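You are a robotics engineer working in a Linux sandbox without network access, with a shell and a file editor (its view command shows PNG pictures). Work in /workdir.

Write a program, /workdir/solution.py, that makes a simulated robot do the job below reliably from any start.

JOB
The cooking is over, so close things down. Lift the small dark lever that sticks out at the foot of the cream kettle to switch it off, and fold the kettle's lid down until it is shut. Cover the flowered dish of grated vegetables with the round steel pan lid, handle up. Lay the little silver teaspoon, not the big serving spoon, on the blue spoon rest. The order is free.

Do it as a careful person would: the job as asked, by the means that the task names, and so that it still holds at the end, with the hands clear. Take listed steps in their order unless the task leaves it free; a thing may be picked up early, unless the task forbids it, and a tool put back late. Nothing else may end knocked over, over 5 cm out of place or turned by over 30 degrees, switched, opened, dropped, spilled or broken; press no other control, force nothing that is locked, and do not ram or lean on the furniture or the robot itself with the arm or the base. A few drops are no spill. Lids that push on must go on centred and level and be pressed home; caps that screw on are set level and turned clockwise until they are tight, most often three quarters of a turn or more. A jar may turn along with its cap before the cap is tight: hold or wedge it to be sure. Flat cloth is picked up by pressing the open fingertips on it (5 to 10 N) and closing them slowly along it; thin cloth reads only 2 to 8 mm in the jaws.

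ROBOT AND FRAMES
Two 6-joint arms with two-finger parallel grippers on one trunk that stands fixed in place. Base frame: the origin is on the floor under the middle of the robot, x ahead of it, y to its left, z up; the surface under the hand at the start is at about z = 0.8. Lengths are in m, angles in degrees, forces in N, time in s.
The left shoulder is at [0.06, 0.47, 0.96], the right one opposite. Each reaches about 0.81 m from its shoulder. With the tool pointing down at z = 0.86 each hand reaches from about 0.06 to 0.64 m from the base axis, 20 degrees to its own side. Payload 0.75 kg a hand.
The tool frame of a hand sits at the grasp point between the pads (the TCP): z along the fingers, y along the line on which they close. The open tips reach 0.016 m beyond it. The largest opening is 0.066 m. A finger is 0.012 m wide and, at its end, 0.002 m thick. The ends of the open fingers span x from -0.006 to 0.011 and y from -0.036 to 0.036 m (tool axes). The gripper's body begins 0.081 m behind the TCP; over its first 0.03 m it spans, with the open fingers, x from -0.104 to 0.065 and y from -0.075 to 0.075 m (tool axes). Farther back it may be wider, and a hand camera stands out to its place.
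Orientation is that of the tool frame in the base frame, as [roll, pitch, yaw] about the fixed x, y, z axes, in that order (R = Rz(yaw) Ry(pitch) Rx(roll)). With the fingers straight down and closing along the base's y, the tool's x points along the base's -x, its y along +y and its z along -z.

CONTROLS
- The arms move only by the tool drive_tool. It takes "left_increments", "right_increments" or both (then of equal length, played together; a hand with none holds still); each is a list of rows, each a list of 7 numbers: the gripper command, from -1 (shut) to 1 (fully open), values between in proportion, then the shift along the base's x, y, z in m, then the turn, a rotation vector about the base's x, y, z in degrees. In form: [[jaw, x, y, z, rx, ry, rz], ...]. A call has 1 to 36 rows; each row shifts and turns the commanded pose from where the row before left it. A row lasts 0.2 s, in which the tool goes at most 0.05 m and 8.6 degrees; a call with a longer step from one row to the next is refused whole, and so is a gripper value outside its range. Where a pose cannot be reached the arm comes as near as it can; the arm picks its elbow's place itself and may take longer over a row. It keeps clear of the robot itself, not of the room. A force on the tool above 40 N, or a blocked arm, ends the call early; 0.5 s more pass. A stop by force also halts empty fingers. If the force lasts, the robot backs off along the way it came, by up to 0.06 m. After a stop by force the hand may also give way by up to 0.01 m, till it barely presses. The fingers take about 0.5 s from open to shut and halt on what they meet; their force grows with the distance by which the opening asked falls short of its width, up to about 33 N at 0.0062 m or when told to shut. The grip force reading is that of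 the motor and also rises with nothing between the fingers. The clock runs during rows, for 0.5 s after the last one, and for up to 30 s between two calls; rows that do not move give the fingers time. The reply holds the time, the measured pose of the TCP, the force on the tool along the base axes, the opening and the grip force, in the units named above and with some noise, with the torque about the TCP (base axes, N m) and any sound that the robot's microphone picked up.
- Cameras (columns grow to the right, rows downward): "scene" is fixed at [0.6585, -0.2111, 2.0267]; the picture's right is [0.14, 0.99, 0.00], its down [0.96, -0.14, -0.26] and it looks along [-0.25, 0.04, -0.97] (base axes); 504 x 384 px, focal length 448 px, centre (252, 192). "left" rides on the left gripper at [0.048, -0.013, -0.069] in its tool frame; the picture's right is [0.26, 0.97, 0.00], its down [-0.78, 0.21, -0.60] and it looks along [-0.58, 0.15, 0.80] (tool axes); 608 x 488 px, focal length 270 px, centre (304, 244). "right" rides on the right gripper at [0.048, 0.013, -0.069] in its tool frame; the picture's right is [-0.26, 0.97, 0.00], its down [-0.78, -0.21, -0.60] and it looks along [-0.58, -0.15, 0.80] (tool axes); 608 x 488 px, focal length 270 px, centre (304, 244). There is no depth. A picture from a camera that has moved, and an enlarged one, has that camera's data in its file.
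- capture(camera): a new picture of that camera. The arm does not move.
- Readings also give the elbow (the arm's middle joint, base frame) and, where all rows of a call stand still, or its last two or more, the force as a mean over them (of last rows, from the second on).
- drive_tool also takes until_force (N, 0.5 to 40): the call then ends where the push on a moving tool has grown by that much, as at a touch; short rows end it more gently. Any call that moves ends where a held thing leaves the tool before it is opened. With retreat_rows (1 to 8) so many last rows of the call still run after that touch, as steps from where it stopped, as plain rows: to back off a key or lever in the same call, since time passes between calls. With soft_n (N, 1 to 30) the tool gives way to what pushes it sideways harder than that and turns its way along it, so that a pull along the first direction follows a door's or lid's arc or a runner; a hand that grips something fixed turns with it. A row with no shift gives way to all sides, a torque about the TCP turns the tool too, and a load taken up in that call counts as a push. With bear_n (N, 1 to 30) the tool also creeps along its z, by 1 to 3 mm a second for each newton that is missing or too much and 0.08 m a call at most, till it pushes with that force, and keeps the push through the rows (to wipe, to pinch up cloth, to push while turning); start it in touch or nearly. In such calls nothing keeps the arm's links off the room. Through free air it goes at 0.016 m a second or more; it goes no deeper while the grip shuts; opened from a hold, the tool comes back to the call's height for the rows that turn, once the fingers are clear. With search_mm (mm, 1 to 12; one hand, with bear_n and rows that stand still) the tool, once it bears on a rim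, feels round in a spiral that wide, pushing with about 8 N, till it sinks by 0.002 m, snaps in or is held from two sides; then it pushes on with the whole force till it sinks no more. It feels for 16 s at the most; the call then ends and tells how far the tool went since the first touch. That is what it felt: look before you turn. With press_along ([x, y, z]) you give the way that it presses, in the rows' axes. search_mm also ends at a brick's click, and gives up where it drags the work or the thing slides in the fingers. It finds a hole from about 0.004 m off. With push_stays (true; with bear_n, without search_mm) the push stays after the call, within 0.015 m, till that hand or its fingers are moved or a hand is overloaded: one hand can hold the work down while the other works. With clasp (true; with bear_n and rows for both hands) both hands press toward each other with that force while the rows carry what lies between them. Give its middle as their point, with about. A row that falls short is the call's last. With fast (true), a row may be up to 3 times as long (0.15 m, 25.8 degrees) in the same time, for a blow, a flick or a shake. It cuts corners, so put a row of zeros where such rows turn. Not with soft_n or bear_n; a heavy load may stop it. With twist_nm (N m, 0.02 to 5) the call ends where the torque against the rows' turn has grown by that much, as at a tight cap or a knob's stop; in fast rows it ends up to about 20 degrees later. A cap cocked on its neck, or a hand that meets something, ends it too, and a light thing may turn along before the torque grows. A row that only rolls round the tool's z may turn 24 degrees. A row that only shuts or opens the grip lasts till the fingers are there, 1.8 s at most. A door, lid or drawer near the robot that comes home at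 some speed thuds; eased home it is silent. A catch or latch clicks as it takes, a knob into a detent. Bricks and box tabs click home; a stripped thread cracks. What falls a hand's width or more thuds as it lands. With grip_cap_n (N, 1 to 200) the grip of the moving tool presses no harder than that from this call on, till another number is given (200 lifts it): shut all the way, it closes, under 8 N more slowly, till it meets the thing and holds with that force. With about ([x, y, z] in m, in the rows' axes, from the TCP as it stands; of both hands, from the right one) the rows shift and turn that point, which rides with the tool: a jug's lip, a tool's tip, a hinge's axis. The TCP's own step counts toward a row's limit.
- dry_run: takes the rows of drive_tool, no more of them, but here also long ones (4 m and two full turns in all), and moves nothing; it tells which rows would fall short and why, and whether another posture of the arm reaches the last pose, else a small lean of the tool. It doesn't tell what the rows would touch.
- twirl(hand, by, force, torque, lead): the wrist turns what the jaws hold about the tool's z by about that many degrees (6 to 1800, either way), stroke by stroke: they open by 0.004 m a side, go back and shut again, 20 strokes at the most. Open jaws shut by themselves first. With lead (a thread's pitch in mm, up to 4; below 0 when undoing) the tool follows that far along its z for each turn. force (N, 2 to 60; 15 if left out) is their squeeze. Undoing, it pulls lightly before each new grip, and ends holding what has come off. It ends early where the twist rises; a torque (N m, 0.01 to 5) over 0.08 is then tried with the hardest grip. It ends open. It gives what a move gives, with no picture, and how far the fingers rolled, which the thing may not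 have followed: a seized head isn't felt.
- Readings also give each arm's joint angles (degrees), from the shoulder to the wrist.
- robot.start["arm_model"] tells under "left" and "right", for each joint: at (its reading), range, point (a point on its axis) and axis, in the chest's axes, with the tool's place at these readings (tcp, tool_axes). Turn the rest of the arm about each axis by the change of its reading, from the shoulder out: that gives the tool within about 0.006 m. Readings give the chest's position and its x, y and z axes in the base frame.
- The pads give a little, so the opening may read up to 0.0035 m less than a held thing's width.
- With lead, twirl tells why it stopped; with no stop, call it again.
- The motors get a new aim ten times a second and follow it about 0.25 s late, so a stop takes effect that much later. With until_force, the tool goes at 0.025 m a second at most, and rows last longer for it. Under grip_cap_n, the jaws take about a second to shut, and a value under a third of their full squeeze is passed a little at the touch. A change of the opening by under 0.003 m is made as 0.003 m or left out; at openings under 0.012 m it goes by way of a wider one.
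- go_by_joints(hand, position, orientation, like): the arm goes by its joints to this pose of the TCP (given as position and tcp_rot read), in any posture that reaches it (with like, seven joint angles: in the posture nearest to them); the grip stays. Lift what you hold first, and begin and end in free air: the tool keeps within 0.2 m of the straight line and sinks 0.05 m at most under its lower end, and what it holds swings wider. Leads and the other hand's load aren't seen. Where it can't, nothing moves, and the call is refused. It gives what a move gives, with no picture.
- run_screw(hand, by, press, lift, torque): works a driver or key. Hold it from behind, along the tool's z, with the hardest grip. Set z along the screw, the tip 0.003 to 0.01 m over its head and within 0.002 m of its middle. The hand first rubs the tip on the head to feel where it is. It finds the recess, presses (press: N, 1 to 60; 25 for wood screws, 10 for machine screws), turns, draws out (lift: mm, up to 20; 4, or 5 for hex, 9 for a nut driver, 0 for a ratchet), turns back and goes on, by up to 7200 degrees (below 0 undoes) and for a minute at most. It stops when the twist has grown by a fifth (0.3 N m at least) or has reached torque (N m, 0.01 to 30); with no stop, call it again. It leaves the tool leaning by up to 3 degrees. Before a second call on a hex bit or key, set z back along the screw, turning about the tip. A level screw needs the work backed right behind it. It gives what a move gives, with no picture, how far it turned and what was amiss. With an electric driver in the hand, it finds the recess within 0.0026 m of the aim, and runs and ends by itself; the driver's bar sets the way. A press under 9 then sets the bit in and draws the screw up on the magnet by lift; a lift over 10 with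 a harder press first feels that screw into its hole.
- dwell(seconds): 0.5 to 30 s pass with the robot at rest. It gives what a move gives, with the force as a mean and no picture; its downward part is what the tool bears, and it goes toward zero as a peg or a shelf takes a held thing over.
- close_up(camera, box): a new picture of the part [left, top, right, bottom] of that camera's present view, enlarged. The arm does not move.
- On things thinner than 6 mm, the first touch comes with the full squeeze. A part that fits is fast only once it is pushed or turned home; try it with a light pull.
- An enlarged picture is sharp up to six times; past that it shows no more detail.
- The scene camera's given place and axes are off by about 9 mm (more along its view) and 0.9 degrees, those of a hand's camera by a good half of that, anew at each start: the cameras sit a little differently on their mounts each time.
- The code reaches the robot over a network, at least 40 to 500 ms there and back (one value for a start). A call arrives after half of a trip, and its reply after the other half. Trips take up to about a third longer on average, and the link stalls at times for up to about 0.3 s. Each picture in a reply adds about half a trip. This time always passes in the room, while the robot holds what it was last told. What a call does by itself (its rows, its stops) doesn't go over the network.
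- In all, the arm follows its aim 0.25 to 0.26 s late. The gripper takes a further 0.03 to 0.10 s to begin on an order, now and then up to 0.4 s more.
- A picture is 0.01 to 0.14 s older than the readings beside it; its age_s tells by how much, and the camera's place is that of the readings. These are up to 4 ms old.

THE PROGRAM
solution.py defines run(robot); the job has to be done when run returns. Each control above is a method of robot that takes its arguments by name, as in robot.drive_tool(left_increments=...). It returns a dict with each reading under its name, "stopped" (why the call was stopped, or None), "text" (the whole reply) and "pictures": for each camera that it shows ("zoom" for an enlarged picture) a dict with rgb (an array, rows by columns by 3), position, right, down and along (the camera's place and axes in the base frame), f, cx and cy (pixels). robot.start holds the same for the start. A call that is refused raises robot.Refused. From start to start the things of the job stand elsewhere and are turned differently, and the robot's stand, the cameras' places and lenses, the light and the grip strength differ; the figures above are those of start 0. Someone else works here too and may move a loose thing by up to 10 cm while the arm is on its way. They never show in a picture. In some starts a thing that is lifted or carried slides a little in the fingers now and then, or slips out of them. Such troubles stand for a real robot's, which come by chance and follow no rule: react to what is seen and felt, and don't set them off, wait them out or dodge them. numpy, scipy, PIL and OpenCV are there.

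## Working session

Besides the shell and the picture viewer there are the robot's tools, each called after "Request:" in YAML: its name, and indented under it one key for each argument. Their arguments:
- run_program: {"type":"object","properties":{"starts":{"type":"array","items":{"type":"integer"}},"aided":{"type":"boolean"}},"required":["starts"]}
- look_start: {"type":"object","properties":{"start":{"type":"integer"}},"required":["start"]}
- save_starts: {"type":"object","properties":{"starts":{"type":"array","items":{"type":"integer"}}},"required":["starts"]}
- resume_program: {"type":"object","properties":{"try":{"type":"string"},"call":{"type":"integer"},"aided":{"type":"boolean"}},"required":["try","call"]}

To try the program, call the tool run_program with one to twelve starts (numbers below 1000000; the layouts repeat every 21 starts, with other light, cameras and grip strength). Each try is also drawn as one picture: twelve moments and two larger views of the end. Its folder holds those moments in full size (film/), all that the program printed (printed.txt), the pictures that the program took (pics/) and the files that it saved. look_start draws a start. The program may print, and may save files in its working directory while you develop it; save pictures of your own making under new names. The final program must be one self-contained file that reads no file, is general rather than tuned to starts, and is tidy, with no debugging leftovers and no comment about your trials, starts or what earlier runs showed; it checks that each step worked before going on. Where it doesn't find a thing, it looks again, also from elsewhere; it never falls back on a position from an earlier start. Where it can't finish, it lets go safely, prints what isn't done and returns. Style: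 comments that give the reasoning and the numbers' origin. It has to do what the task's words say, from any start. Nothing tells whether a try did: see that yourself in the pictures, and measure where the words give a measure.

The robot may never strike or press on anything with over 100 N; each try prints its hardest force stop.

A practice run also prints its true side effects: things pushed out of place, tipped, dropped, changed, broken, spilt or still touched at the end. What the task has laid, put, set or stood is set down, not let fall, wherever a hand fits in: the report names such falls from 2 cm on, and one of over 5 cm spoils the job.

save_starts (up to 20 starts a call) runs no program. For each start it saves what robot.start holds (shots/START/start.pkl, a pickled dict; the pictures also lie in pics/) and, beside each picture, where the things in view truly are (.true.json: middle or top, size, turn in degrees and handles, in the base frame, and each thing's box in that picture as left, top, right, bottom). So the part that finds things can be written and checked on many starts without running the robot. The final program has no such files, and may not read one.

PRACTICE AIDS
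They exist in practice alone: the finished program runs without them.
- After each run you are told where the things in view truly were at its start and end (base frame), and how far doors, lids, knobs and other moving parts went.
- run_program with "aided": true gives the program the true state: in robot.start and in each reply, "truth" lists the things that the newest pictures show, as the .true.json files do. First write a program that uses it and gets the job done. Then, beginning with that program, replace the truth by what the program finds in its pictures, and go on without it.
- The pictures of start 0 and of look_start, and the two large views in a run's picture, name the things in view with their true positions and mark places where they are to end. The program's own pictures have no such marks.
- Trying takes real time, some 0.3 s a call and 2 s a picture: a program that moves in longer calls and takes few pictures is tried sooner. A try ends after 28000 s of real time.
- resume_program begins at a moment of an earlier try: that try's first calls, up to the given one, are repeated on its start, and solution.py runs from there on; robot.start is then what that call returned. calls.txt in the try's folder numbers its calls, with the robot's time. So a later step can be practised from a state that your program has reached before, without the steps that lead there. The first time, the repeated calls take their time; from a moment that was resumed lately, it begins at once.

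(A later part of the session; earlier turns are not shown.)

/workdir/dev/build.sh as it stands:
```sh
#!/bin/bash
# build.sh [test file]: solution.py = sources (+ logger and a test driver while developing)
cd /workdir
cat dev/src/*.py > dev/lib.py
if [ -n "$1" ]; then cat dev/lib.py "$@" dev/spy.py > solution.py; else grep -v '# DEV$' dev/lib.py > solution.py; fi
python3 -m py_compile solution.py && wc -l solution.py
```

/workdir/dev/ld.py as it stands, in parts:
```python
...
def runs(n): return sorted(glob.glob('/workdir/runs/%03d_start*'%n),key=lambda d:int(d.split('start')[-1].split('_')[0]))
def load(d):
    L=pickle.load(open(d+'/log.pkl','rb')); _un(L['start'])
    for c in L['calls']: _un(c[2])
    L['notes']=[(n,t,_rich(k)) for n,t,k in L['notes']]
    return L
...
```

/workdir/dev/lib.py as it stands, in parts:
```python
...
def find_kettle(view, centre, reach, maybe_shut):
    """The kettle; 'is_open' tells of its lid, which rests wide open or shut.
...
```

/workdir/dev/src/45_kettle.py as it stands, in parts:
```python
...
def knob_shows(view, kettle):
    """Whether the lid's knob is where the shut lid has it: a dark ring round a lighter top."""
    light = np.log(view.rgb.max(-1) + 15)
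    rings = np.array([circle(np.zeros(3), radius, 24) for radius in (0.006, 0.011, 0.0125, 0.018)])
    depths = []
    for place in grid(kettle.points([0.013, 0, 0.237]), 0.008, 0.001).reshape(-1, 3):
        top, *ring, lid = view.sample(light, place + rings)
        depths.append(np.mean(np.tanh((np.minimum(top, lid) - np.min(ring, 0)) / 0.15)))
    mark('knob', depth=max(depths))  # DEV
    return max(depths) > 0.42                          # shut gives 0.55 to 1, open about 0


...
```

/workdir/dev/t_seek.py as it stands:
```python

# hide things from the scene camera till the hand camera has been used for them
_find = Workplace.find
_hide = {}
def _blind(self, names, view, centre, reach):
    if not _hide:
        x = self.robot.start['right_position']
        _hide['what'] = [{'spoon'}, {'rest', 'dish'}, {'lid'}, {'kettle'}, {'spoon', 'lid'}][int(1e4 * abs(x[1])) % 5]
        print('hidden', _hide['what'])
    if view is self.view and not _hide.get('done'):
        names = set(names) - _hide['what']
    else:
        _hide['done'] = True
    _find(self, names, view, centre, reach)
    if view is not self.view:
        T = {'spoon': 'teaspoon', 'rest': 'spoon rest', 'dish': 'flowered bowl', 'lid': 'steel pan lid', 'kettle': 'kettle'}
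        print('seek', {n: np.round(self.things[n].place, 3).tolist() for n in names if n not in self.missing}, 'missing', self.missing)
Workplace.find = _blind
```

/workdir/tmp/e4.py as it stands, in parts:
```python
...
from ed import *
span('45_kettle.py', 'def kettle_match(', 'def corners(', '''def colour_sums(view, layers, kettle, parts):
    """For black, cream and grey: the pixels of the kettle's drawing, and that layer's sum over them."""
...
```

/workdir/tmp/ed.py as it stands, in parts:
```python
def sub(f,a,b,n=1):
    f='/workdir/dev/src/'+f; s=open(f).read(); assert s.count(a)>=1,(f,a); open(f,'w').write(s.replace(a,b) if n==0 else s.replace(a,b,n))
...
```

```bash
cd /workdir && cat dev/src/60_steps.py
```

```text
# ---------------------------------------------------------------- picking up and setting down

def held(name, grip):
    """A thing's solid as seen from the tips, in the tool's axes."""
    return (SOLIDS[name] - grip[:3]) @ hand_axes(grip)


def outline_stays(place, name, outline):
    """Whether the hand camera shows a thing where it was; a good view also refines its place.

    A thing that has fallen onto another has no outline to go by, as its height is unsure;
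    it is taken where the view from above has it.
    """
    thing, view = place.things[name], place.look()
    if outline is None:
        return True
    seen = outline.fit(view, thing, partly=True)
    mark('pick', name=name, score=seen.score, d=seen.place - thing.place, yaw=seen.yaw - thing.yaw, tip=place.arm.tip, view=view)  # DEV
    # A thing fits with about 0.8 where it lies, 0.4 in a flat view, bare counter with 0.1.
    if seen.score < 0.25 or gap(seen.place, thing.place) > 0.015:
        return False
    if seen.score > 0.65:
        place.things[name] = Sighted(seen.place, seen.yaw)
    return True


def pick_up(place, name, grip, opening, stays):
    """Come down on a thing, asking stays() at each stage whether it is still there, and grip it."""
    def look():
        if not stays():
            raise Trouble('the %s is no longer where it was' % name)

    arm = place.arm
    arm.set_opening(max(opening, 0.03))
    place.travel(backed(place.things[name].pose(grip), 0.05), within=0.003)
    # Creeping is for free air; the last stretch is short enough to come out right.
    for distance, within in ((0.02, 0.0015), (0.0, 0.003)):
        look()
        if arm.order != opening:
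            arm.set_opening(opening)
        arm.move(backed(place.things[name].pose(grip), distance), speed=0.04, within=within)
    look()
    arm.set_opening(0.0)
    mark('grip', name=name, opening=arm.opening, tip=arm.tip - place.things[name].pose(grip)[:3])  # DEV
    check_hold(place, name)
    place.load, place.way_back = held(name, grip), [arm.pose]


def check_hold(place, name):
    # Empty jaws read 0; the spoon's handle and the lid's strap read 0.005.
    if place.arm.opening < 0.001:
        raise Trouble('the %s is not in the hand' % name)


def set_down(place, seat, wider=0.013):
    """Lower the load to a pose and open by that much.  No creeping here: it would press ever harder."""
    arm = place.arm
    arm.move(seat, speed=0.03)
    if arm.tip[2] > seat[2] + 0.005:
        arm.move(seat)
    mark('down', view=arm.picture(), tip=arm.tip - seat[:3], force=arm.reply['right_contact_force'])  # DEV
    arm.set_opening(arm.opening + wider)
    place.load, place.way_back = np.zeros((0, 3)), []
    arm.move(backed(arm.pose, 0.045), speed=0.06)


# ---------------------------------------------------------------- the teaspoon

SPOON_OPENING = 0.02
# Places along the spoon to grip it at, and the tips' height there.  The first is its balance,
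# where the handle arches 0.01 m off the counter; at the last it is only 0.004 m high.
STATIONS = np.array([[0.003, 0, 0.004], [-0.015, 0, 0.004], [0.018, 0, 0.004], [-0.035, 0, 0.001]])
SPOON_CARRY = 0.042          # of its foot over the counter: the rest's rim is 0.028 m high
IN_REST = np.array([0.01, -0.003, 0.011])       # its foot on the rest's floor


def depths_in_rest(place, points):
    """How far these points of the spoon lie within the rest's outline, seen from above."""
    left, right = np.split(np.float32(place.things['rest'].points(REST.edge)[:, :2]), 2)
    rim = np.vstack([left, right[::-1]])
    points = place.things['spoon'].points(points)
    return np.array([cv2.pointPolygonTest(rim, (x, y), True) for x, y, _ in points])


def spoon_plans(spoon, rest, stations):
    """(grip, seat) pairs, the plainest first: bowl in bowl, and with an upright hand.

    The hand leans along the spoon to keep clear of what stands near, or at the first
    station, where the fingers get under the handle, even across it.
    """
    along = [(0, 0)] + [(lean, way) for lean in (12, 24, 35) for way in (0, 180)]
    across = [(lean, way) for lean in (12, 24, 33, 42) for way in (90, 270, 45, 135, 225, 315)]
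    for station, leans in [(station, along) for station in stations] + [(stations[0], across)]:
        for reverse, (lean, way) in itertools.product((0, 180), leans):
            tip = station + 0.006 * np.sin(np.radians(lean)) * UP
            pairs = [(yaw, wrap(rest.yaw + reverse - spoon.yaw) + more)
                     for yaw in wrap(spoon.yaw, 180) + np.array([-180, 0, 180]) for more in (-360, 0, 360)]
            # The wrist is in the middle of its range at a yaw of 45 degrees there, of 20 at the rest.
            for yaw, swing in sorted(pairs, key=lambda p: max(abs(p[0] - 45), abs(p[0] + p[1] - 20))):
                if abs(yaw - 45) < 170 and abs(yaw + swing - 20) < 170:
                    yield (hand_pose(tip, yaw - spoon.yaw, lean, way),
                           Sighted(rest.points(IN_REST), spoon.yaw + swing))


def spoon_plan(place, stations, *ignored):
    """The grip and the seat that leave the hand room."""
    spoon, rest = place.things['spoon'], place.things['rest']
    obstacles = place.obstacles('spoon', *ignored), place.obstacles('spoon', 'rest')

    def rooms(plan):
        for thing, others in zip((spoon, plan[1]), obstacles):
            pose = thing.pose(plan[0])
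            yield place.room([backed(pose, 0.05), pose], others, opening=SPOON_OPENING)

    return roomiest(spoon_plans(spoon, rest, stations), rooms, 0.01, 0.004)


def spoon_lift(place, pose):
    """The pose that the spoon is lifted to: where there is room, in from the counter's edge."""
    raised, others = backed(pose, -SPOON_CARRY / hand_axes(pose)[2, 2]), place.obstacles('spoon')
    for inward in np.arange(place.edge + OFF_EDGE - raised[0], 0.003, -0.01):
        if place.room([pose, shifted(raised, [inward, 0, 0])], others) > LOADED_ROOM:
            return shifted(raised, [inward, 0, 0])
    return raised


def lay_spoon(place):
    arm, rest = place.arm, place.things['rest']
    on_rim = np.mean(depths_in_rest(place, SPOON.edge) > 0.003) > 0.15
    try:
        grip, seat = spoon_plan(place, STATIONS)
    except Trouble:
        if not on_rim:
            raise
        # It has fallen across the rest's rim and too little sticks out: take it on the rest's floor.
        place.things['spoon'].place[2] = TOP + 0.009
        grip, seat = spoon_plan(place, [STATIONS[depths_in_rest(place, STATIONS).argmax()]], 'rest')
    mark('plan', grip=grip, seat=seat, across=on_rim, spoon=place.things['spoon'])  # DEV
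    pick_up(place, 'spoon', grip, SPOON_OPENING,
            lambda: outline_stays(place, 'spoon', None if on_rim else SPOON))
    raised = spoon_lift(place, arm.pose)
    place.way_back.insert(0, raised)
    arm.move(raised, speed=0.06)
    check_hold(place, 'spoon')
    mark('lifted', view=arm.picture())  # DEV
    above = shifted(seat.pose(grip), (SPOON_CARRY - IN_REST[2]) * UP)
    place.travel(above, but=['spoon'], speed=0.1, within=0.002)
    check_hold(place, 'spoon')
    view = place.look()
    seen = REST.fit(view, rest, partly=True)
    mark('rest', score=seen.score, d=seen.place - rest.place, yaw=seen.yaw - rest.yaw, view=view)  # DEV
    if seen.score < 0.5 or gap(seen.place, rest.place) > 0.02:
        raise Trouble('the rest is no longer where it was')
    set_down(place, seat.pose(grip))


def spoon_laid(place):
    """The rest bears the spoon: its balance lies well within the rim, and its bowl is over it too."""
    if place.missing & {'spoon', 'rest'}:
        return False
    balance, bowl = depths_in_rest(place, [STATIONS[0], SPOON_BOWL])
    return balance > 0.008 and bowl > 0


# ---------------------------------------------------------------- the kettle's lever and lid

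LEVER_OPENING = 0.012        # both tips fit under the paddle


def lever_way(lamp, yaw, lean):
    """Poses before the lever, near it, under its paddle, and with the paddle lifted.

    The paddle ends 0.0145 m before the lamp and rises by 0.013 m.  Only the upper corners of
    the tips go under it: any deeper, the fingers' sloping backs would push the kettle.
    """
    stages = ((0.055, 0.03, 12), (0.032, -0.02, 0), (0.014, -0.02, 0), (0.0135, -0.006, 0))
    return [hand_pose(lamp - back * heading(yaw) + rise * UP, yaw, lean - less)
            for back, rise, less in stages]


def lift_lever(place):
    arm, kettle = place.arm, place.things['kettle']
    lamp, others = find_lamp(place.view, kettle), place.obstacles('kettle')
    lamp = kettle.points(LAMP) if lamp is None else lamp
    ahead = wrap(kettle.yaw + LEVER_BEARING - 180)
    yaw, lean = roomiest(
        ((ahead + off, lean) for lean in (50, 42) for off in (0, -12, 12, -25, 25)),
        lambda way: [place.room(lever_way(lamp, *way), others, opening=LEVER_OPENING)], 0.008)
    mark('plan', yaw=yaw, lean=lean, lamp=lamp - kettle.points(LAMP))  # DEV
    arm.set_opening(FULL_OPENING)
    place.travel(lever_way(lamp, yaw, lean)[0], within=0.003)
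    view = place.look()
    seen = find_lamp(view, kettle)
    if seen is not None:
        # The view from above tells best how far off the lamp is, this one its side and height.
        ray = seen - view.place
        seen = view.place + ray * gap(lamp, view.place) / gap(seen, view.place)
        mark('seen', d=seen - lamp)  # DEV
        lamp = seen
    elif place.lever_lifted:
        return
    elif place.attempt == 0:
        raise Trouble('the lamp does not show where the lever was')
    # If the paddle slid off the tips before, they go 0.002 m deeper each time.
    before, near, under, lifted = lever_way(lamp + 0.002 * place.attempt * heading(yaw), yaw, lean)
    arm.set_opening(LEVER_OPENING)
    arm.move(near, speed=0.06, within=0.0015)
    try:
        arm.move(under, speed=0.03)
        mark('under', tip=(arm.tip - lamp) @ turn(np.radians(yaw) * UP))  # DEV
        for _ in range(3):
            arm.move(lifted, speed=0.02)
            mark('up', tip=(arm.tip - lamp) @ turn(np.radians(yaw) * UP), heard=arm.reply.get('heard'))  # DEV
            if 'click' in str(arm.reply.get('heard')):
                break
    finally:
        # The way out is level, whatever happened: going up would tip the kettle.
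        arm.move(shifted(arm.pose, -0.03 * heading(yaw) - 0.002 * UP), before, speed=0.06)
    arm.set_opening(FULL_OPENING)
    if find_lamp(place.look(), kettle) is not None:
        raise Trouble('the lamp still shines')
    place.lever_lifted = True


def lever_off(place):
    return place.lever_lifted and find_lamp(place.view, place.things['kettle']) is None


def flap_way(kettle, yaw, lean):
    """The tips' way behind the lid as it folds down: beside its knob, which would catch them."""
    def at(angle, off):
        return Sighted(kettle.place, wrap(kettle.yaw)).pose(
            hand_pose(swung(np.array([0.012, 0.032, 0.223 + off]), angle), yaw, lean))

    angles = np.linspace(WIDE_OPEN, 0, 7)
    return [at(angles[0], 0.04)] + [at(angle, 0) for angle in angles] + [at(0, 0.04)]


def fold_flap(place):
    arm, kettle, others = place.arm, place.things['kettle'], place.obstacles('kettle')
    hand = roomiest(itertools.product((-20, -35, 0), (45, 55, 62, 70)),
                    lambda hand: [place.room(flap_way(kettle, *hand), others, opening=0.004)], ROOMY)
    mark('plan', hand=hand)  # DEV
    way = flap_way(kettle, *hand)
    arm.set_opening(0.004)
    place.travel(way[0], within=0.003)
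    seen = find_kettle(place.from_above(kettle.place, 0.25, 0.0015), kettle.place, 0.12, maybe_shut=False)
    mark('kettle', seen=seen, d=seen and seen.place - kettle.place)  # DEV
    if seen and gap(seen.place, kettle.place) > 0.02 and place.attempt < 2:
        raise Trouble('the kettle is no longer where it was')
    arm.move(*way[1:-1], speed=0.05)
    mark('pressed', tip=arm.tip - way[-2][:3], heard=arm.reply.get('heard'))  # DEV
    arm.move(way[-1], speed=0.06)
    place.flap_pushed = True


def flap_shut(place):
    return 'kettle' not in place.missing and not place.things['kettle'].is_open


# ---------------------------------------------------------------- the pan lid

LID_OPENING = 0.045
LID_CARRY = 0.07             # of its rim over the counter: the dish is 0.05 m high


def lid_grips(lid, shoulder):
    """Grips on the middle of the strap, over the lid's balance, leaning along the strap."""
    outward = bearing(lid.place - shoulder)
    yaw = outward + wrap(lid.yaw - outward, 180) - lid.yaw
    askew = wrap(outward - lid.yaw - yaw)
    ways = yaw + np.array([0, 10, askew / 2, askew])
    for way, lean in itertools.product(ways, (38, 45, 30, 52, 58, 20, 0)):
        fingers_way = hand_axes(hand_pose(UP, yaw, lean, way))[:, 2]
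        yield hand_pose(0.031 * UP + 0.011 * fingers_way, yaw, lean, way)


def over(lid, grip, centre, swing=0):
    """The hand's pose that carries the lid level over a place, turned by 'swing'."""
    return Sighted(at_height(centre, TOP + LID_CARRY), lid.yaw + swing).pose(grip)


def lid_lifts(lid, grip):
    """Ways to lift the lid: it first slides out from under what may hang over it."""
    for distance in (0, 0.02, 0.035, 0.05, 0.07, 0.09):
        for way in range(0, 360, 20) if distance else [0]:
            slide = distance * heading(way)
            yield [shifted(lid.pose(grip), slide + 0.003 * UP), over(lid, grip, lid.place + slide)]


def lid_plan(place):
    """(grip, swing on the way, pose after sliding, pose after lifting)."""
    lid, dish = place.things['lid'], place.things['dish']
    others, but_dish = place.obstacles('lid'), place.obstacles('lid', 'dish')
    clutter = place.obstacles(*place.things)
    grips = list(lid_grips(lid, place.arm.chain.shoulder))

    @functools.lru_cache(None)
    def approach(which):
        pose = lid.pose(grips[which])
        return place.room([backed(pose, 0.05), pose], others, opening=LID_OPENING)

    def grip_rooms(option):
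        which, swing = option
        goal = over(lid, grips[which], dish.place, swing)
        # The hand's camera must stay over the dish's rim, 0.005 m above the lid's foot.
        yield ((GRIPPER - TIP) @ hand_axes(goal)[2]).min() + grips[which][2] - 0.005
        yield approach(which)
        yield place.room([goal, shifted(goal, (ON_DISH - LID_CARRY) * UP)], but_dish, opening=LID_OPENING)
        yield place.room([over(lid, grips[which], lid.place), goal], clutter, opening=0.005)

    options = itertools.product(range(len(grips)), (0, -20, 20, -40, 40, -60, 60))
    which, swing = roomiest(options, grip_rooms, 0.018)
    grip, lifts = grips[which], lid_lifts(lid, grips[which])
    if is_raised(lid):
        # It lies on the dish, which a slide would drag along.
        return grip, swing, *next(lifts)
    hand = dict(opening=0.005, load=held('lid', grip))
    return grip, swing, *roomiest(lifts, lambda lift: [place.room(lift, others, **hand)], 0.02)


def lid_stays(place, lid):
    """From close by, the grey hob may hide the lid's outline; then its grooves decide, from above."""
    mark('grooves', view=(v := place.under_stirrer(place.from_above(lid.place, 0.1))), seen=(s := fit_grooves(v, lid, 0.01)), d=s.place - lid.place)  # DEV
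    if outline_stays(place, 'lid', None if is_raised(lid) else LID):
        return True
    seen = fit_grooves(place.under_stirrer(place.from_above(lid.place, 0.1)), lid, 0.01)
    return seen.score > 0.12 and gap(seen.place, lid.place) < 0.004


def cover_dish(place):
    arm, lid, dish = place.arm, place.things['lid'], place.things['dish']
    grip, swing, slid, raised = lid_plan(place)
    mark('plan', grip=grip, swing=swing, slide=(slid - lid.pose(grip))[:3])  # DEV
    # A look on the way in, with the arm stretched as it will be, calibrates it for that reach.
    lookout = hand_pose(lid.place - 0.18 * heading(bearing(lid.place - arm.chain.shoulder)) + 0.16 * UP,
                        lid.pose(grip)[5], 20)
    if place.room([lookout], place.obstacles()) > ROOMY and place.visit(lookout):
        place.look()
    pick_up(place, 'lid', grip, LID_OPENING, lambda: lid_stays(place, lid))
    arm.move(shifted(arm.pose, 0.003 * UP), slid, speed=0.04)
    place.way_back = [raised, slid]
    arm.move(raised, speed=0.06)
    for _ in range(4):
        check_hold(place, 'lid')
        goal = over(lid, grip, dish.place, swing)
        place.travel(goal, but=['lid', 'dish'], speed=0.1, within=0.003)
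        foot = Sighted(arm.tip - goal[:3] + at_height(dish.place, TOP + LID_CARRY))
        view = place.from_above(dish.place + ON_DISH * UP, 0.17)
        # The lid may have slid in the fingers; where the hand hides its grooves, it is taken not to have.
        seen = best_of([fit_grooves(view, foot, 0.025)], 0.15) or foot
        slip = seen.place - foot.place
        mark('over', above=copy.deepcopy(view), view=arm.picture(), slip=slip, seen=seen, opening=arm.opening)  # DEV
        found = find_dish_under(view, seen, dish, 0.004)
        mark('dish', found=found, d=found and found.place - dish.place)  # DEV
        if not found or gap(found.place, dish.place) < 0.01:
            break
        dish = place.things['dish'] = found
    else:
        raise Trouble('the dish does not stay put')
    check_hold(place, 'lid')
    if gap(slip, np.zeros(3)) > 0.003:
        arm.move(shifted(goal, -slip), speed=0.04, within=0.002)
    set_down(place, shifted(goal, (ON_DISH - LID_CARRY) * UP - slip), wider=0.04)


def dish_covered(place):
    if place.missing & {'lid', 'dish'}:
        return False
    return gap(place.things['lid'].place, place.things['dish'].place) < 0.01


# ---------------------------------------------------------------- the whole job

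# What is to hold at the end, its check, the step for it and the things that this needs.
# The spoon goes first, as it may lie in the way to the lever.  The lever goes before the
# kettle's lid, as the shut kettle would come to the boil and switch itself off.
Step = collections.namedtuple('Step', 'aim done act needs')
STEPS = (Step('the teaspoon on the rest', spoon_laid, lay_spoon, frozenset({'spoon', 'rest'})),
         Step('the kettle switched off', lever_off, lift_lever, frozenset({'kettle'})),
         Step("the kettle's lid shut", flap_shut, fold_flap, frozenset({'kettle'})),
         Step('the dish covered', dish_covered, cover_dish, frozenset({'lid', 'dish'})))
TRIES = 6


def let_go(place):
    """After trouble: put back what is still held, or else draw the hand off what it has lost."""
    arm = place.arm
    if place.way_back and arm.opening > 0.001:
        above, seat = place.way_back[0], place.way_back[-1]
        try:
            place.travel(above, but=['spoon', 'lid'], speed=0.1)
            set_down(place, seat)
        except Trouble:
            # No way back: down till it touches, here.  15 N is clear of the joints' friction.
            with contextlib.suppress(Trouble):
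                arm.drive([[-1, 0, 0, min(seat[2] - arm.tip[2], 0) / 12, 0, 0, 0]] * 12, until_force=15)
            arm.set_opening(arm.opening + 0.013)
    place.load, place.way_back = np.zeros((0, 3)), []
    away = backed(arm.pose, 0.04)
    if place.room([away], place.obstacles('spoon', 'lid')) > 0.005:
        with contextlib.suppress(Trouble):
            arm.move(away, speed=0.06)


def stand_aside(place):
    """Clear the view; where there is no roomy way, first rise and draw in toward the shoulder."""
    arm = place.arm
    for _ in range(3):
        if place.visit(ASIDE):
            return
        inward = heading(bearing(arm.chain.shoulder - arm.tip))
        arm.move(shifted(arm.pose, 0.03 * UP + 0.02 * inward), speed=0.04)
    raise Trouble('the hand finds no way aside')


def work(place):
    """Do the first step that is not done, look at the outcome, and so on."""
    tries = collections.Counter()
    # The hand starts higher than all on the counter, and is clear of it before it sinks.
    place.arm.move(hand_pose([0.27, -0.45, 1.1], 0), ASIDE, speed=0.2)
    place.survey()
    place.calibrate()
    while True:
        place.seek()
        doable = [step for step in STEPS if not step.done(place) and tries[step] < TRIES]
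        if not doable:
            return
        step = doable[0]
        place.attempt = tries[step]
        tries[step] += 1
        mark('step', aim=step.aim)  # DEV
        if step.needs & place.missing:
            print('%s: not found: %s' % (step.aim, ', '.join(sorted(step.needs & place.missing))))
            tries[step] += 2                 # each search is long, and much like the one before
        else:
            try:
                step.act(place)
            except Trouble as trouble:
                print('%s: %s' % (step.aim, trouble))
                mark('trouble', t=str(trouble)[:90])  # DEV
                let_go(place)
        stand_aside(place)
        place.survey()


def run(robot):
    place = Workplace(robot)
    try:
        work(place)
    except Trouble as trouble:
        print('Giving up:', trouble)
    for step in STEPS:
        if step.needs & place.missing or not step.done(place):
            print('Not done:', step.aim)
```

```bash
cd /workdir && cat tmp/ed.py tmp/b4.py tmp/b7.py tmp/unused.py; cat dev/ld.py; ls | head -50
```

```text
def sub(f,a,b,n=1):
    f='/workdir/dev/src/'+f; s=open(f).read(); assert s.count(a)>=1,(f,a); open(f,'w').write(s.replace(a,b) if n==0 else s.replace(a,b,n))
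def span(f,a,b,new):
    f='/workdir/dev/src/'+f; s=open(f).read(); i=s.index(a); j=s.index(b,i) if b else len(s); open(f,'w').write(s[:i]+new+s[j:])
import sys; sys.path.insert(0,'dev')
from ld import *
for n in map(int,sys.argv[1:]):
  for d in runs(n):
    try: L=pickle.load(open(d+'/log.pkl','rb'))
    except Exception: continue
    out={'spoon':[],'lid':[]}; m=0; ex=[]
    for k,tag,x in L['notes']:
        if tag=='match': m=x['match']
        if tag=='pick': out[x['name']].append('%.2f/%d%s'%(x['score'],1000*np.linalg.norm(x['d']),'m' if m>0.7 else ''))
        if tag=='rest': ex.append('rest %.2f/%d'%(x['score'],1000*np.linalg.norm(x['d'])))
        if tag=='over': ex.append('over %.2f/%d'%(x['seen']['score'],1000*np.linalg.norm(x['slip'])))
        if tag=='seen': ex.append('lamp '+str(np.round(1000*x['d']).astype(int).tolist()).replace(' ',''))
        if tag=='knob': ex.append('k%.2f'%x['depth'])
    S=[x[2] for x in L['notes'] if x[1]=='survey']
    mins={n:min([s['things'][n]['score'] for s in S if n in s['things'] and n not in s['missing']] or [0]) for n in NEEDED+('stirrer',)}
    print(d[-8:].strip('_startr'),' '.join('%s%.2f'%(n[:2],v) for n,v in mins.items()),'|',' '.join(out['spoon']),'|',' '.join(out['lid']),'|',' '.join(ex))
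import sys; sys.path.insert(0,'dev')
from ld import *
for d in runs(int(sys.argv[1])):
    L=pickle.load(open(d+'/log.pkl','rb'))
    print(d[-3:],'cal',' '.join('%.2f'%x['match'] for k,t,x in L['notes'] if t=='match')[:20],'| grooves',' '.join('%.2f/%d'%(x['seen']['score'],1000*np.linalg.norm(x['d'])) for k,t,x in L['notes'] if t=='grooves'),'| kettle',[x['seen'] and '%.2f/%d'%(x['seen']['score'],1000*np.linalg.norm(x['d'])) for k,t,x in L['notes'] if t=='kettle'],'| lamp',[int(x['dot']) for k,t,x in L['notes'] if t=='lamp'])
import ast,re,sys
src=open('solution.py').read(); t=ast.parse(src)
names=[]
for n in ast.walk(t):
    if isinstance(n,(ast.FunctionDef,ast.ClassDef)): names.append(n.name)
for n in t.body:
    if isinstance(n,ast.Assign):
        for x in ast.walk(n.targets[0]):
            if isinstance(x,ast.Name): names.append(x.id)
    if isinstance(n,(ast.Import,ast.ImportFrom)): names+= [a.asname or a.name for a in n.names]
used={}
for n in ast.walk(t):
    if isinstance(n,ast.Name) and isinstance(n.ctx,ast.Load): used[n.id]=used.get(n.id,0)+1
    if isinstance(n,ast.Attribute) and isinstance(n.ctx,ast.Load): used[n.attr]=used.get(n.attr,0)+1
print('unused',[n for n in names if n not in used])
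# unused locals / args, undefined
import builtins
glob=set(names)|set(dir(builtins))
for f in ast.walk(t):
    if isinstance(f,ast.FunctionDef):
        st={x.id for x in ast.walk(f) if isinstance(x,ast.Name) and isinstance(x.ctx,ast.Store)}|{a.arg for x in ast.walk(f) if isinstance(x,ast.arguments) for a in x.args+x.kwonlyargs+([x.vararg] if x.vararg else [])+([x.kwarg] if x.kwarg else [])}
        ld={x.id for x in ast.walk(f) if isinstance(x,ast.Name) and isinstance(x.ctx,ast.Load)}
        u=st-ld-{'_','self'}
        if u: print(f.name,'unused local',u)
attrs={x.attr for x in ast.walk(t) if isinstance(x,ast.Attribute) and isinstance(x.ctx,ast.Store)}
print('unused attrs',[a for a in attrs if a not in used])
print([l for l in src.splitlines() if re.search(r'\bmark\(|truth|DEV|\bopen\(',l)])
import pickle,cv2,glob,sys,time,numpy as np
sys.path.insert(0,'/workdir/dev')
from lib import *
import lib; lib.mark=lambda *a,**k:None
np.set_printoptions(precision=4,suppress=True,linewidth=200)
def _un(r):
    for p in (r.get('pictures') or {}).values():
        if p['rgb'].ndim<3: p['rgb']=cv2.imdecode(p['rgb'],1)
    return r
def _rich(v):
    if not isinstance(v,dict): return v
    if '_view' in v: return asview(v|{'rgb':cv2.imdecode(v['rgb'],1),'free':cv2.imdecode(v['free'],0)})
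    if '_sighted' in v: s=Sighted([0,0,0]); s.__dict__.update(v); 'open_by' in v and setattr(s,'is_open',v['open_by']>0); return s
    return {a:_rich(b) for a,b in v.items()}
def brief(v):
    if isinstance(v,float): return '%.4g'%v
    if isinstance(v,Sighted): return '(%.3f %.3f %.3f y%.0f s%.2f%s)'%(*v.place,v.yaw,v.score,' o%d'%v.is_open if hasattr(v,'is_open') else '')
    if isinstance(v,dict): return ' '.join('%s=%s'%(a,brief(b)) for a,b in v.items() if not isinstance(b,View))
    if isinstance(v,np.ndarray): return np.array2string(v,precision=3,separator=',').replace('\n','').replace(' ','')
    return str(v)
def notes(L,*tags):
    for n,t,k in L['notes']:
        if not tags or t in tags: print(n,t,brief(k))
def runs(n): return sorted(glob.glob('/workdir/runs/%03d_start*'%n),key=lambda d:int(d.split('start')[-1].split('_')[0]))
def load(d):
    L=pickle.load(open(d+'/log.pkl','rb')); _un(L['start'])
    for c in L['calls']: _un(c[2])
    L['notes']=[(n,t,_rich(k)) for n,t,k in L['notes']]
    return L
def pic(r): return list(r['pictures'].values())[0]
def show(ims,cols=4,scale=1,path='/workdir/tmp/m.png'):
    out=[]
    for im in ims:
        im=np.asarray(im,np.float32)
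        if im.ndim==2: im=np.dstack([im]*3)
        out.append(cv2.resize(np.clip(im,0,255).astype(np.uint8),None,fx=scale,fy=scale,interpolation=cv2.INTER_AREA if scale<1 else cv2.INTER_CUBIC))
    h=max(i.shape[0] for i in out); w=max(i.shape[1] for i in out)
    W=np.zeros((h*((len(out)+cols-1)//cols),w*cols,3),np.uint8)
    for k,i in enumerate(out): W[h*(k//cols):h*(k//cols)+i.shape[0],w*(k%cols):w*(k%cols)+i.shape[1]]=i
    cv2.imwrite(path,W[...,::-1])
def dots(im,uv,col=(0,255,0),r=1):
    for u in np.reshape(uv,(-1,2)):
        if np.abs(u).max()<5000: cv2.circle(im,(int(round(u[0]*8)),int(round(u[1]*8))),int(r*8),col,-1,cv2.LINE_AA,3)
def text(im,t,y=16): cv2.putText(im,str(t),(4,y),0,.5,(255,255,0),1,cv2.LINE_AA)
def u8(v): return np.ascontiguousarray(v.rgb.astype(np.uint8))
def asview(d):
    v=View.__new__(View); v.__dict__.update(d); v.rgb=v.rgb.astype(np.float32); v.free=v.free.astype(np.float32); return v
def data(d):
    L=pickle.load(open(d+'/log.pkl','rb')); D={'dir':d,'L':L}
    for n,tag,k in L['notes']:
        if tag=='survey': D['survey']=asview(k['view'])
        if tag=='zoom': D['z '+k['name']]=asview(k['view'])
        if tag=='look': D[k['name']]=asview(k['view']); D['n '+k['name']]=k
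        if tag=='end': D.update(k)
    D['truth0']={t['name']:t for t in L['start']['truth']}
    return D
DS=sorted(glob.glob('/workdir/runs/00[89]_start*'),key=lambda d:int(d.split('start')[-1]))
class Fake:
    def __init__(s,start): s.start=start
def offline(L,k=0,errors=None):
    """Workplace as after the k-th survey of a log"""
    w=Workplace(Fake(L['start'])); n,_,S=[x for x in L['notes'] if x[1]=='survey'][k]
    w.things=dict(S['things']); w.clutter=find_clutter(S['view'],w.solids('stirrer')); w.view=S['view']; w.edge=front_edge(w.view)
    r=[c[2] for c in L['calls'][:n] if c[0]=='drive_tool'][-1]; w.arm.note(r); w.missing=set()
    e=[x[2]['errors'] for x in L['notes'] if 'errors' in x[2]]
    if e: w.arm.errors=e[-1]
    return w,S['view']
def nearest(w,pose,opening,load=np.zeros((0,3)),but=()):
    P=pose[:3]+np.vstack([hand_solid(opening),load])@hand_axes(pose).T; out={}
    G={'stand':STAND,'clutter':w.clutter}
    for n in w.things:
        if n not in but: G[n]=np.vstack(w.solids(*[m for m in w.things if m!=n]))
    for n,g in G.items():
        d,i=cKDTree(g).query(P); j=d.argmin()
        if d[j]<.04: out[n]=(round(d[j]*1e3),tuple((g[i[j]]).round(3)))
    j=w.arm.route([pose])
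    return out,(np.degrees(j[-1]).round().astype(int) if j else None)
__pycache__
dev
pics
runs
shots
solution.py
start0
tmp
```

```bash
cd /workdir && cat > tmp/kn.py <<'E'
import sys; sys.path.insert(0,'dev')
from ld import *
vals=[]
def mk(tag,**k):
    if tag=='knob': vals.append(k['depth'])
lib.mark=mk
op=[];sh=[]
for n in (21,28):
  for d in runs(n):
    try: L=load(d)
    except Exception as e: continue
    S=[x[2] for x in L['notes'] if x[1]=='survey']
    for s in (S[0],S[-1]):
        if 'kettle' not in s['things']: continue
        vals.clear()
        k=lib.find_kettle(s['view'],s['things']['kettle'].place,0.1,True)
        (op if s is S[0] else sh).append(round(float(vals[0]),2))
print('open',op); print('shut',sh)
E
timeout 500 python3 tmp/kn.py
```

```text
open [-0.28, -0.23, 0.07, 0.03, -0.02, -0.04, -0.15, -0.11, 0.03, -0.07, -0.02, -0.06, 0.09, 0.14, 0.05, 0.29, 0.16, -0.14, 0.1, -0.09]
shut [0.98, 0.72, 0.99, 0.98, 0.94, 0.93, 0.95, 0.86, 0.8, 0.9, 0.97, 0.92, 0.89, 0.96, 0.53, 0.98, 0.96, 0.91, 0.81, 0.52, 0.94]
```

```bash
cd /workdir && python3 - <<'E'
import sys; sys.path.insert(0,'tmp')
from ed import *
sub('45_kettle.py','return max(depths) > 0.42                          # shut gives 0.55 to 1, open about 0','return max(depths) > 0.4                           # shut gives 0.5 to 1, open 0.3 at most')
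E
python3 - <<'E'
import pickle,glob
for s in range(200,240):
    st=pickle.load(open('/workdir/shots/%d/start.pkl'%s,'rb'))
    print(s,int(1e4*abs(st['right_position'][1]))%5,end='; ')
E
dev/build.sh dev/t_seek.py; cat dev/spy.py; cat dev/t_0.py
```

```text
200 3; 201 3; 202 4; 203 3; 204 1; 205 1; 206 1; 207 0; 208 3; 209 0; 210 1; 211 4; 212 4; 213 0; 214 0; 215 0; 216 4; 217 1; 218 4; 219 3; 220 0; 221 0; 222 0; 223 0; 224 2; 225 2; 226 4; 227 0; 228 3; 229 4; 230 2; 231 2; 232 1; 233 3; 234 4; 235 3; 236 2; 237 1; 238 3; 239 3; 1988 solution.py

import pickle as _pk, traceback as _tb, time as _time
LOG={'calls':[],'notes':[]}
def _strip(r):
    r=dict(r)
    if r.get('pictures'): r['pictures']={k:{a:(b if a!='rgb' else cv2.imencode('.png',b)[1]) for a,b in p.items()} for k,p in r['pictures'].items()}
    return r
def _flat(v):
    if isinstance(v,View): return v.__dict__|{'_view':1,'rgb':cv2.imencode('.png',v.rgb.clip(0,255).astype(np.uint8))[1],'free':cv2.imencode('.png',v.free.astype(np.uint8))[1]}
    if isinstance(v,Sighted): return dict(v.__dict__,_sighted=1)
    if isinstance(v,dict): return {a:_flat(b) for a,b in v.items()}
    return v
def mark(tag,**k): LOG['notes'].append((len(LOG['calls']),tag,_flat(k)))
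class Spy:
    def __init__(s,r): s._r=r; s.start=r.start; s.Refused=r.Refused; s.truth={}; s._t(r.start); LOG['start']=_strip(r.start)
    def _t(s,r):
        for t in r.get('truth') or []: s.truth[t['name']]=t
    def __getattr__(s,n):
        f=getattr(s._r,n)
        def g(**k):
            try: r=f(**k)
            except s.Refused as e:
                LOG['calls'].append((n,k,{'refused':str(e)})); raise
            s._t(r); LOG['calls'].append((n,k,_strip(r))); return r
        return g
_run=run
def run(robot):
    t=_time.process_time()
    try: _run(Spy(robot))
    except Exception: print(_tb.format_exc()[-1500:])
    print('calls',len(LOG['calls']),'pics',sum(c[0] in('capture','close_up') for c in LOG['calls']),'cpu %.0f'%(_time.process_time()-t))
    _pk.dump(LOG,open('log.pkl','wb'))
```

Request:
run_program:
  starts: [200,202,204,207,224]

```text
start 200: the program ran to its end; ended at 292 s after 168 calls; force stops 0; side effects: none; picture: runs/029_start200/film.png
truly, at the start (base frame, m): kettle switch middle [0.394, -0.025, 0.829], turned to 14.0 degrees (shut 0.0, open 14.0); kettle lid middle [0.491, -0.023, 1.072], turned to 81.7 degrees (shut 0.0, open 82.0); steel pan lid middle [0.71, -0.182, 0.817], turned -90.0 degrees; flowered bowl middle [0.51, -0.2, 0.825], turned -90.0 degrees; teaspoon middle [0.331, -0.186, 0.807], turned 152.0 degrees; spoon rest middle [0.334, -0.374, 0.814], turned -95.0 degrees; place mat middle [0.412, 0.555, 0.803], turned -90.0 degrees; kettle middle [0.49, -0.002, 0.914], turned -90.0 degrees
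truly, at the end (base frame, m): kettle switch middle [0.399, -0.025, 0.838], turned to 0.0 degrees (shut 0.0, open 14.0); kettle lid middle [0.496, 0.028, 1.015], turned to -0.0 degrees (shut 0.0, open 82.0); steel pan lid middle [0.51, -0.201, 0.862], turned -85.0 degrees; flowered bowl middle [0.51, -0.2, 0.825], turned -90.0 degrees; teaspoon middle [0.323, -0.381, 0.817], turned -98.0 degrees; spoon rest middle [0.334, -0.374, 0.814], turned -95.0 degrees; place mat middle [0.412, 0.555, 0.803], turned -90.0 degrees
truly, parts that move: kettle switch turns from 0 (shut) to 14 (open) degrees: 14 at the start, -0 to 14 on the way, 0 at the end; kettle lid turns from 0 (shut) to 82 (open) degrees: 81.7 at the start, -0 to 81.9 on the way, -0 at the end; small plate knob turns from 0 (shut) to -250 (open) degrees: -0 at the start, -0 to -0 on the way, -0 at the end
hidden {'kettle'}
seek {} missing {'kettle'}
seek {} missing {'kettle'}
seek {'kettle': [0.509, 0.018, 0.8]} missing set()
the teaspoon on the rest: the spoon is no longer where it was
calls 168 pics 91 cpu 94

start 202: the program ran to its end; ended at 256 s after 175 calls; force stops 0; side effects: none; picture: runs/029_start202/film.png
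truly, at the start (base frame, m): kettle switch middle [0.344, 0.025, 0.829], turned to 14.0 degrees (shut 0.0, open 14.0); kettle lid middle [0.441, 0.027, 1.072], turned to 81.7 degrees (shut 0.0, open 82.0); steel pan lid middle [0.66, -0.132, 0.817], turned -90.0 degrees; flowered bowl middle [0.46, -0.15, 0.825], turned -90.0 degrees; teaspoon middle [0.274, -0.156, 0.807], turned -90.0 degrees; spoon rest middle [0.323, -0.422, 0.814], turned -125.0 degrees; place mat middle [0.362, 0.605, 0.803], turned -90.0 degrees; kettle middle [0.44, 0.048, 0.914], turned -90.0 degrees
truly, at the end (base frame, m): kettle switch middle [0.349, 0.026, 0.838], turned to 0.0 degrees (shut 0.0, open 14.0); kettle lid middle [0.446, 0.078, 1.015], turned to -0.0 degrees (shut 0.0, open 82.0); steel pan lid middle [0.461, -0.149, 0.862], turned -68.0 degrees; flowered bowl middle [0.46, -0.15, 0.825], turned -89.0 degrees; teaspoon middle [0.311, -0.426, 0.817], turned -125.0 degrees; spoon rest middle [0.323, -0.422, 0.814], turned -125.0 degrees; place mat middle [0.362, 0.605, 0.803], turned -90.0 degrees
truly, parts that move: kettle switch turns from 0 (shut) to 14 (open) degrees: 14 at the start, -0 to 14 on the way, 0 at the end; kettle lid turns from 0 (shut) to 82 (open) degrees: 81.7 at the start, -0 to 81.8 on the way, -0 at the end; small plate knob turns from 0 (shut) to -250 (open) degrees: -0 at the start, -0 to -0 on the way, -0 at the end; large plate knob turns from 0 (shut) to -250 (open) degrees: -0 at the start, -0 to -0 on the way, -0 at the end
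hidden {'spoon', 'lid'}
seek {} missing {'spoon', 'lid'}
seek {} missing {'spoon', 'lid'}
seek {'spoon': [0.277, -0.153, 0.8]} missing {'lid'}
seek {'lid': [0.668, -0.131, 0.8]} missing set()
calls 175 pics 106 cpu 103

start 204: the program ran to its end; ended at 370 s after 211 calls; force stops 0; side effects: none; picture: runs/029_start204/film.png
truly, at the start (base frame, m): kettle switch middle [0.344, 0.025, 0.829], turned to 14.0 degrees (shut 0.0, open 14.0); kettle lid middle [0.441, 0.027, 1.072], turned to 81.7 degrees (shut 0.0, open 82.0); steel pan lid middle [0.66, -0.132, 0.817], turned -90.0 degrees; flowered bowl middle [0.46, -0.15, 0.825], turned -90.0 degrees; teaspoon middle [0.317, -0.135, 0.807], turned 117.0 degrees; spoon rest middle [0.339, -0.396, 0.814], turned 59.0 degrees; kettle middle [0.44, 0.048, 0.914], turned -90.0 degrees; place mat middle [0.362, 0.605, 0.803], turned -90.0 degrees
truly, at the end (base frame, m): kettle switch middle [0.349, 0.025, 0.838], turned to 0.0 degrees (shut 0.0, open 14.0); kettle lid middle [0.446, 0.078, 1.015], turned to -0.0 degrees (shut 0.0, open 82.0); steel pan lid middle [0.459, -0.151, 0.862], turned -110.0 degrees; flowered bowl middle [0.46, -0.15, 0.825], turned -90.0 degrees; teaspoon middle [0.35, -0.392, 0.817], turned 58.0 degrees; spoon rest middle [0.339, -0.396, 0.814], turned 59.0 degrees; place mat middle [0.362, 0.605, 0.803], turned -90.0 degrees
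truly, parts that move: kettle switch turns from 0 (shut) to 14 (open) degrees: 14 at the start, -0 to 14 on the way, 0 at the end; kettle lid turns from 0 (shut) to 82 (open) degrees: 81.7 at the start, -0 to 81.9 on the way, -0 at the end; small plate knob turns from 0 (shut) to -250 (open) degrees: -0 at the start, -0 to -0 on the way, -0 at the end; large plate knob turns from 0 (shut) to -250 (open) degrees: -0 at the start, -0 to -0 on the way, -0 at the end
hidden {'rest', 'dish'}
seek {'rest': [0.323, -0.411, 0.8]} missing {'dish'}
seek {'dish': [0.45, -0.159, 0.8]} missing set()
the teaspoon on the rest: stopped in row 5 (right hand): the held thing left the tool
the dish covered: stopped in row 5 (right hand): the held thing left the tool
calls 211 pics 127 cpu 113

start 207: the program ran to its end; ended at 262 s after 163 calls; force stops 0; side effects: none; picture: runs/029_start207/film.png
truly, at the start (base frame, m): kettle switch middle [0.344, -0.025, 0.829], turned to 14.0 degrees (shut 0.0, open 14.0); kettle lid middle [0.441, -0.023, 1.072], turned to 81.7 degrees (shut 0.0, open 82.0); steel pan lid middle [0.66, -0.182, 0.817], turned -90.0 degrees; flowered bowl middle [0.46, -0.2, 0.825], turned -90.0 degrees; teaspoon middle [0.297, -0.15, 0.807], turned 54.0 degrees; spoon rest middle [0.282, -0.382, 0.814], turned 101.0 degrees; place mat middle [0.362, 0.555, 0.803], turned -90.0 degrees; kettle middle [0.44, -0.001, 0.914], turned -90.0 degrees
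truly, at the end (base frame, m): kettle switch middle [0.346, -0.022, 0.838], turned to 0.0 degrees (shut 0.0, open 14.0); kettle lid middle [0.444, 0.029, 1.015], turned to -0.0 degrees (shut 0.0, open 82.0); steel pan lid middle [0.46, -0.199, 0.862], turned -110.0 degrees; flowered bowl middle [0.46, -0.2, 0.825], turned -90.0 degrees; teaspoon middle [0.286, -0.375, 0.817], turned 101.0 degrees; spoon rest middle [0.282, -0.382, 0.814], turned 101.0 degrees; place mat middle [0.362, 0.555, 0.803], turned -90.0 degrees
truly, parts that move: kettle switch turns from 0 (shut) to 14 (open) degrees: 14 at the start, 0 to 14 on the way, 0 at the end; kettle lid turns from 0 (shut) to 82 (open) degrees: 81.7 at the start, -0 to 81.9 on the way, -0 at the end; small plate knob turns from 0 (shut) to -250 (open) degrees: -0 at the start, -0 to -0 on the way, -0 at the end; large plate knob turns from 0 (shut) to -250 (open) degrees: -0 at the start, -0 to -0 on the way, -0 at the end
hidden {'spoon'}
seek {} missing {'spoon'}
seek {} missing {'spoon'}
seek {'spoon': [0.29, -0.164, 0.8]} missing set()
calls 163 pics 100 cpu 93

start 224: the program ran to its end; ended at 253 s after 140 calls; force stops 0; side effects: none; picture: runs/029_start224/film.png
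truly, at the start (base frame, m): kettle switch middle [0.344, 0.025, 0.829], turned to 14.0 degrees (shut 0.0, open 14.0); kettle lid middle [0.441, 0.027, 1.072], turned to 81.7 degrees (shut 0.0, open 82.0); steel pan lid middle [0.66, -0.132, 0.817], turned -90.0 degrees; flowered bowl middle [0.46, -0.15, 0.825], turned -90.0 degrees; teaspoon middle [0.309, -0.144, 0.807], turned -87.0 degrees; spoon rest middle [0.333, -0.383, 0.814], turned -112.0 degrees; place mat middle [0.362, 0.605, 0.803], turned -90.0 degrees; kettle middle [0.44, 0.049, 0.914], turned -90.0 degrees
truly, at the end (base frame, m): kettle switch middle [0.349, 0.025, 0.838], turned to 0.0 degrees (shut 0.0, open 14.0); kettle lid middle [0.446, 0.078, 1.015], turned to -0.0 degrees (shut 0.0, open 82.0); steel pan lid middle [0.46, -0.15, 0.862], turned -87.0 degrees; flowered bowl middle [0.46, -0.15, 0.825], turned -90.0 degrees; teaspoon middle [0.322, -0.391, 0.817], turned -112.0 degrees; spoon rest middle [0.333, -0.383, 0.814], turned -112.0 degrees; place mat middle [0.362, 0.605, 0.803], turned -90.0 degrees
truly, parts that move: kettle switch turns from 0 (shut) to 14 (open) degrees: 14 at the start, -0 to 14 on the way, 0 at the end; kettle lid turns from 0 (shut) to 82 (open) degrees: 81.7 at the start, -0 to 81.8 on the way, -0 at the end; small plate knob turns from 0 (shut) to -250 (open) degrees: -0 at the start, -0 to -0 on the way, -0 at the end
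hidden {'lid'}
seek {} missing {'lid'}
seek {} missing {'lid'}
seek {} missing {'lid'}
seek {'lid': [0.654, -0.124, 0.8]} missing set()
calls 140 pics 78 cpu 92
```

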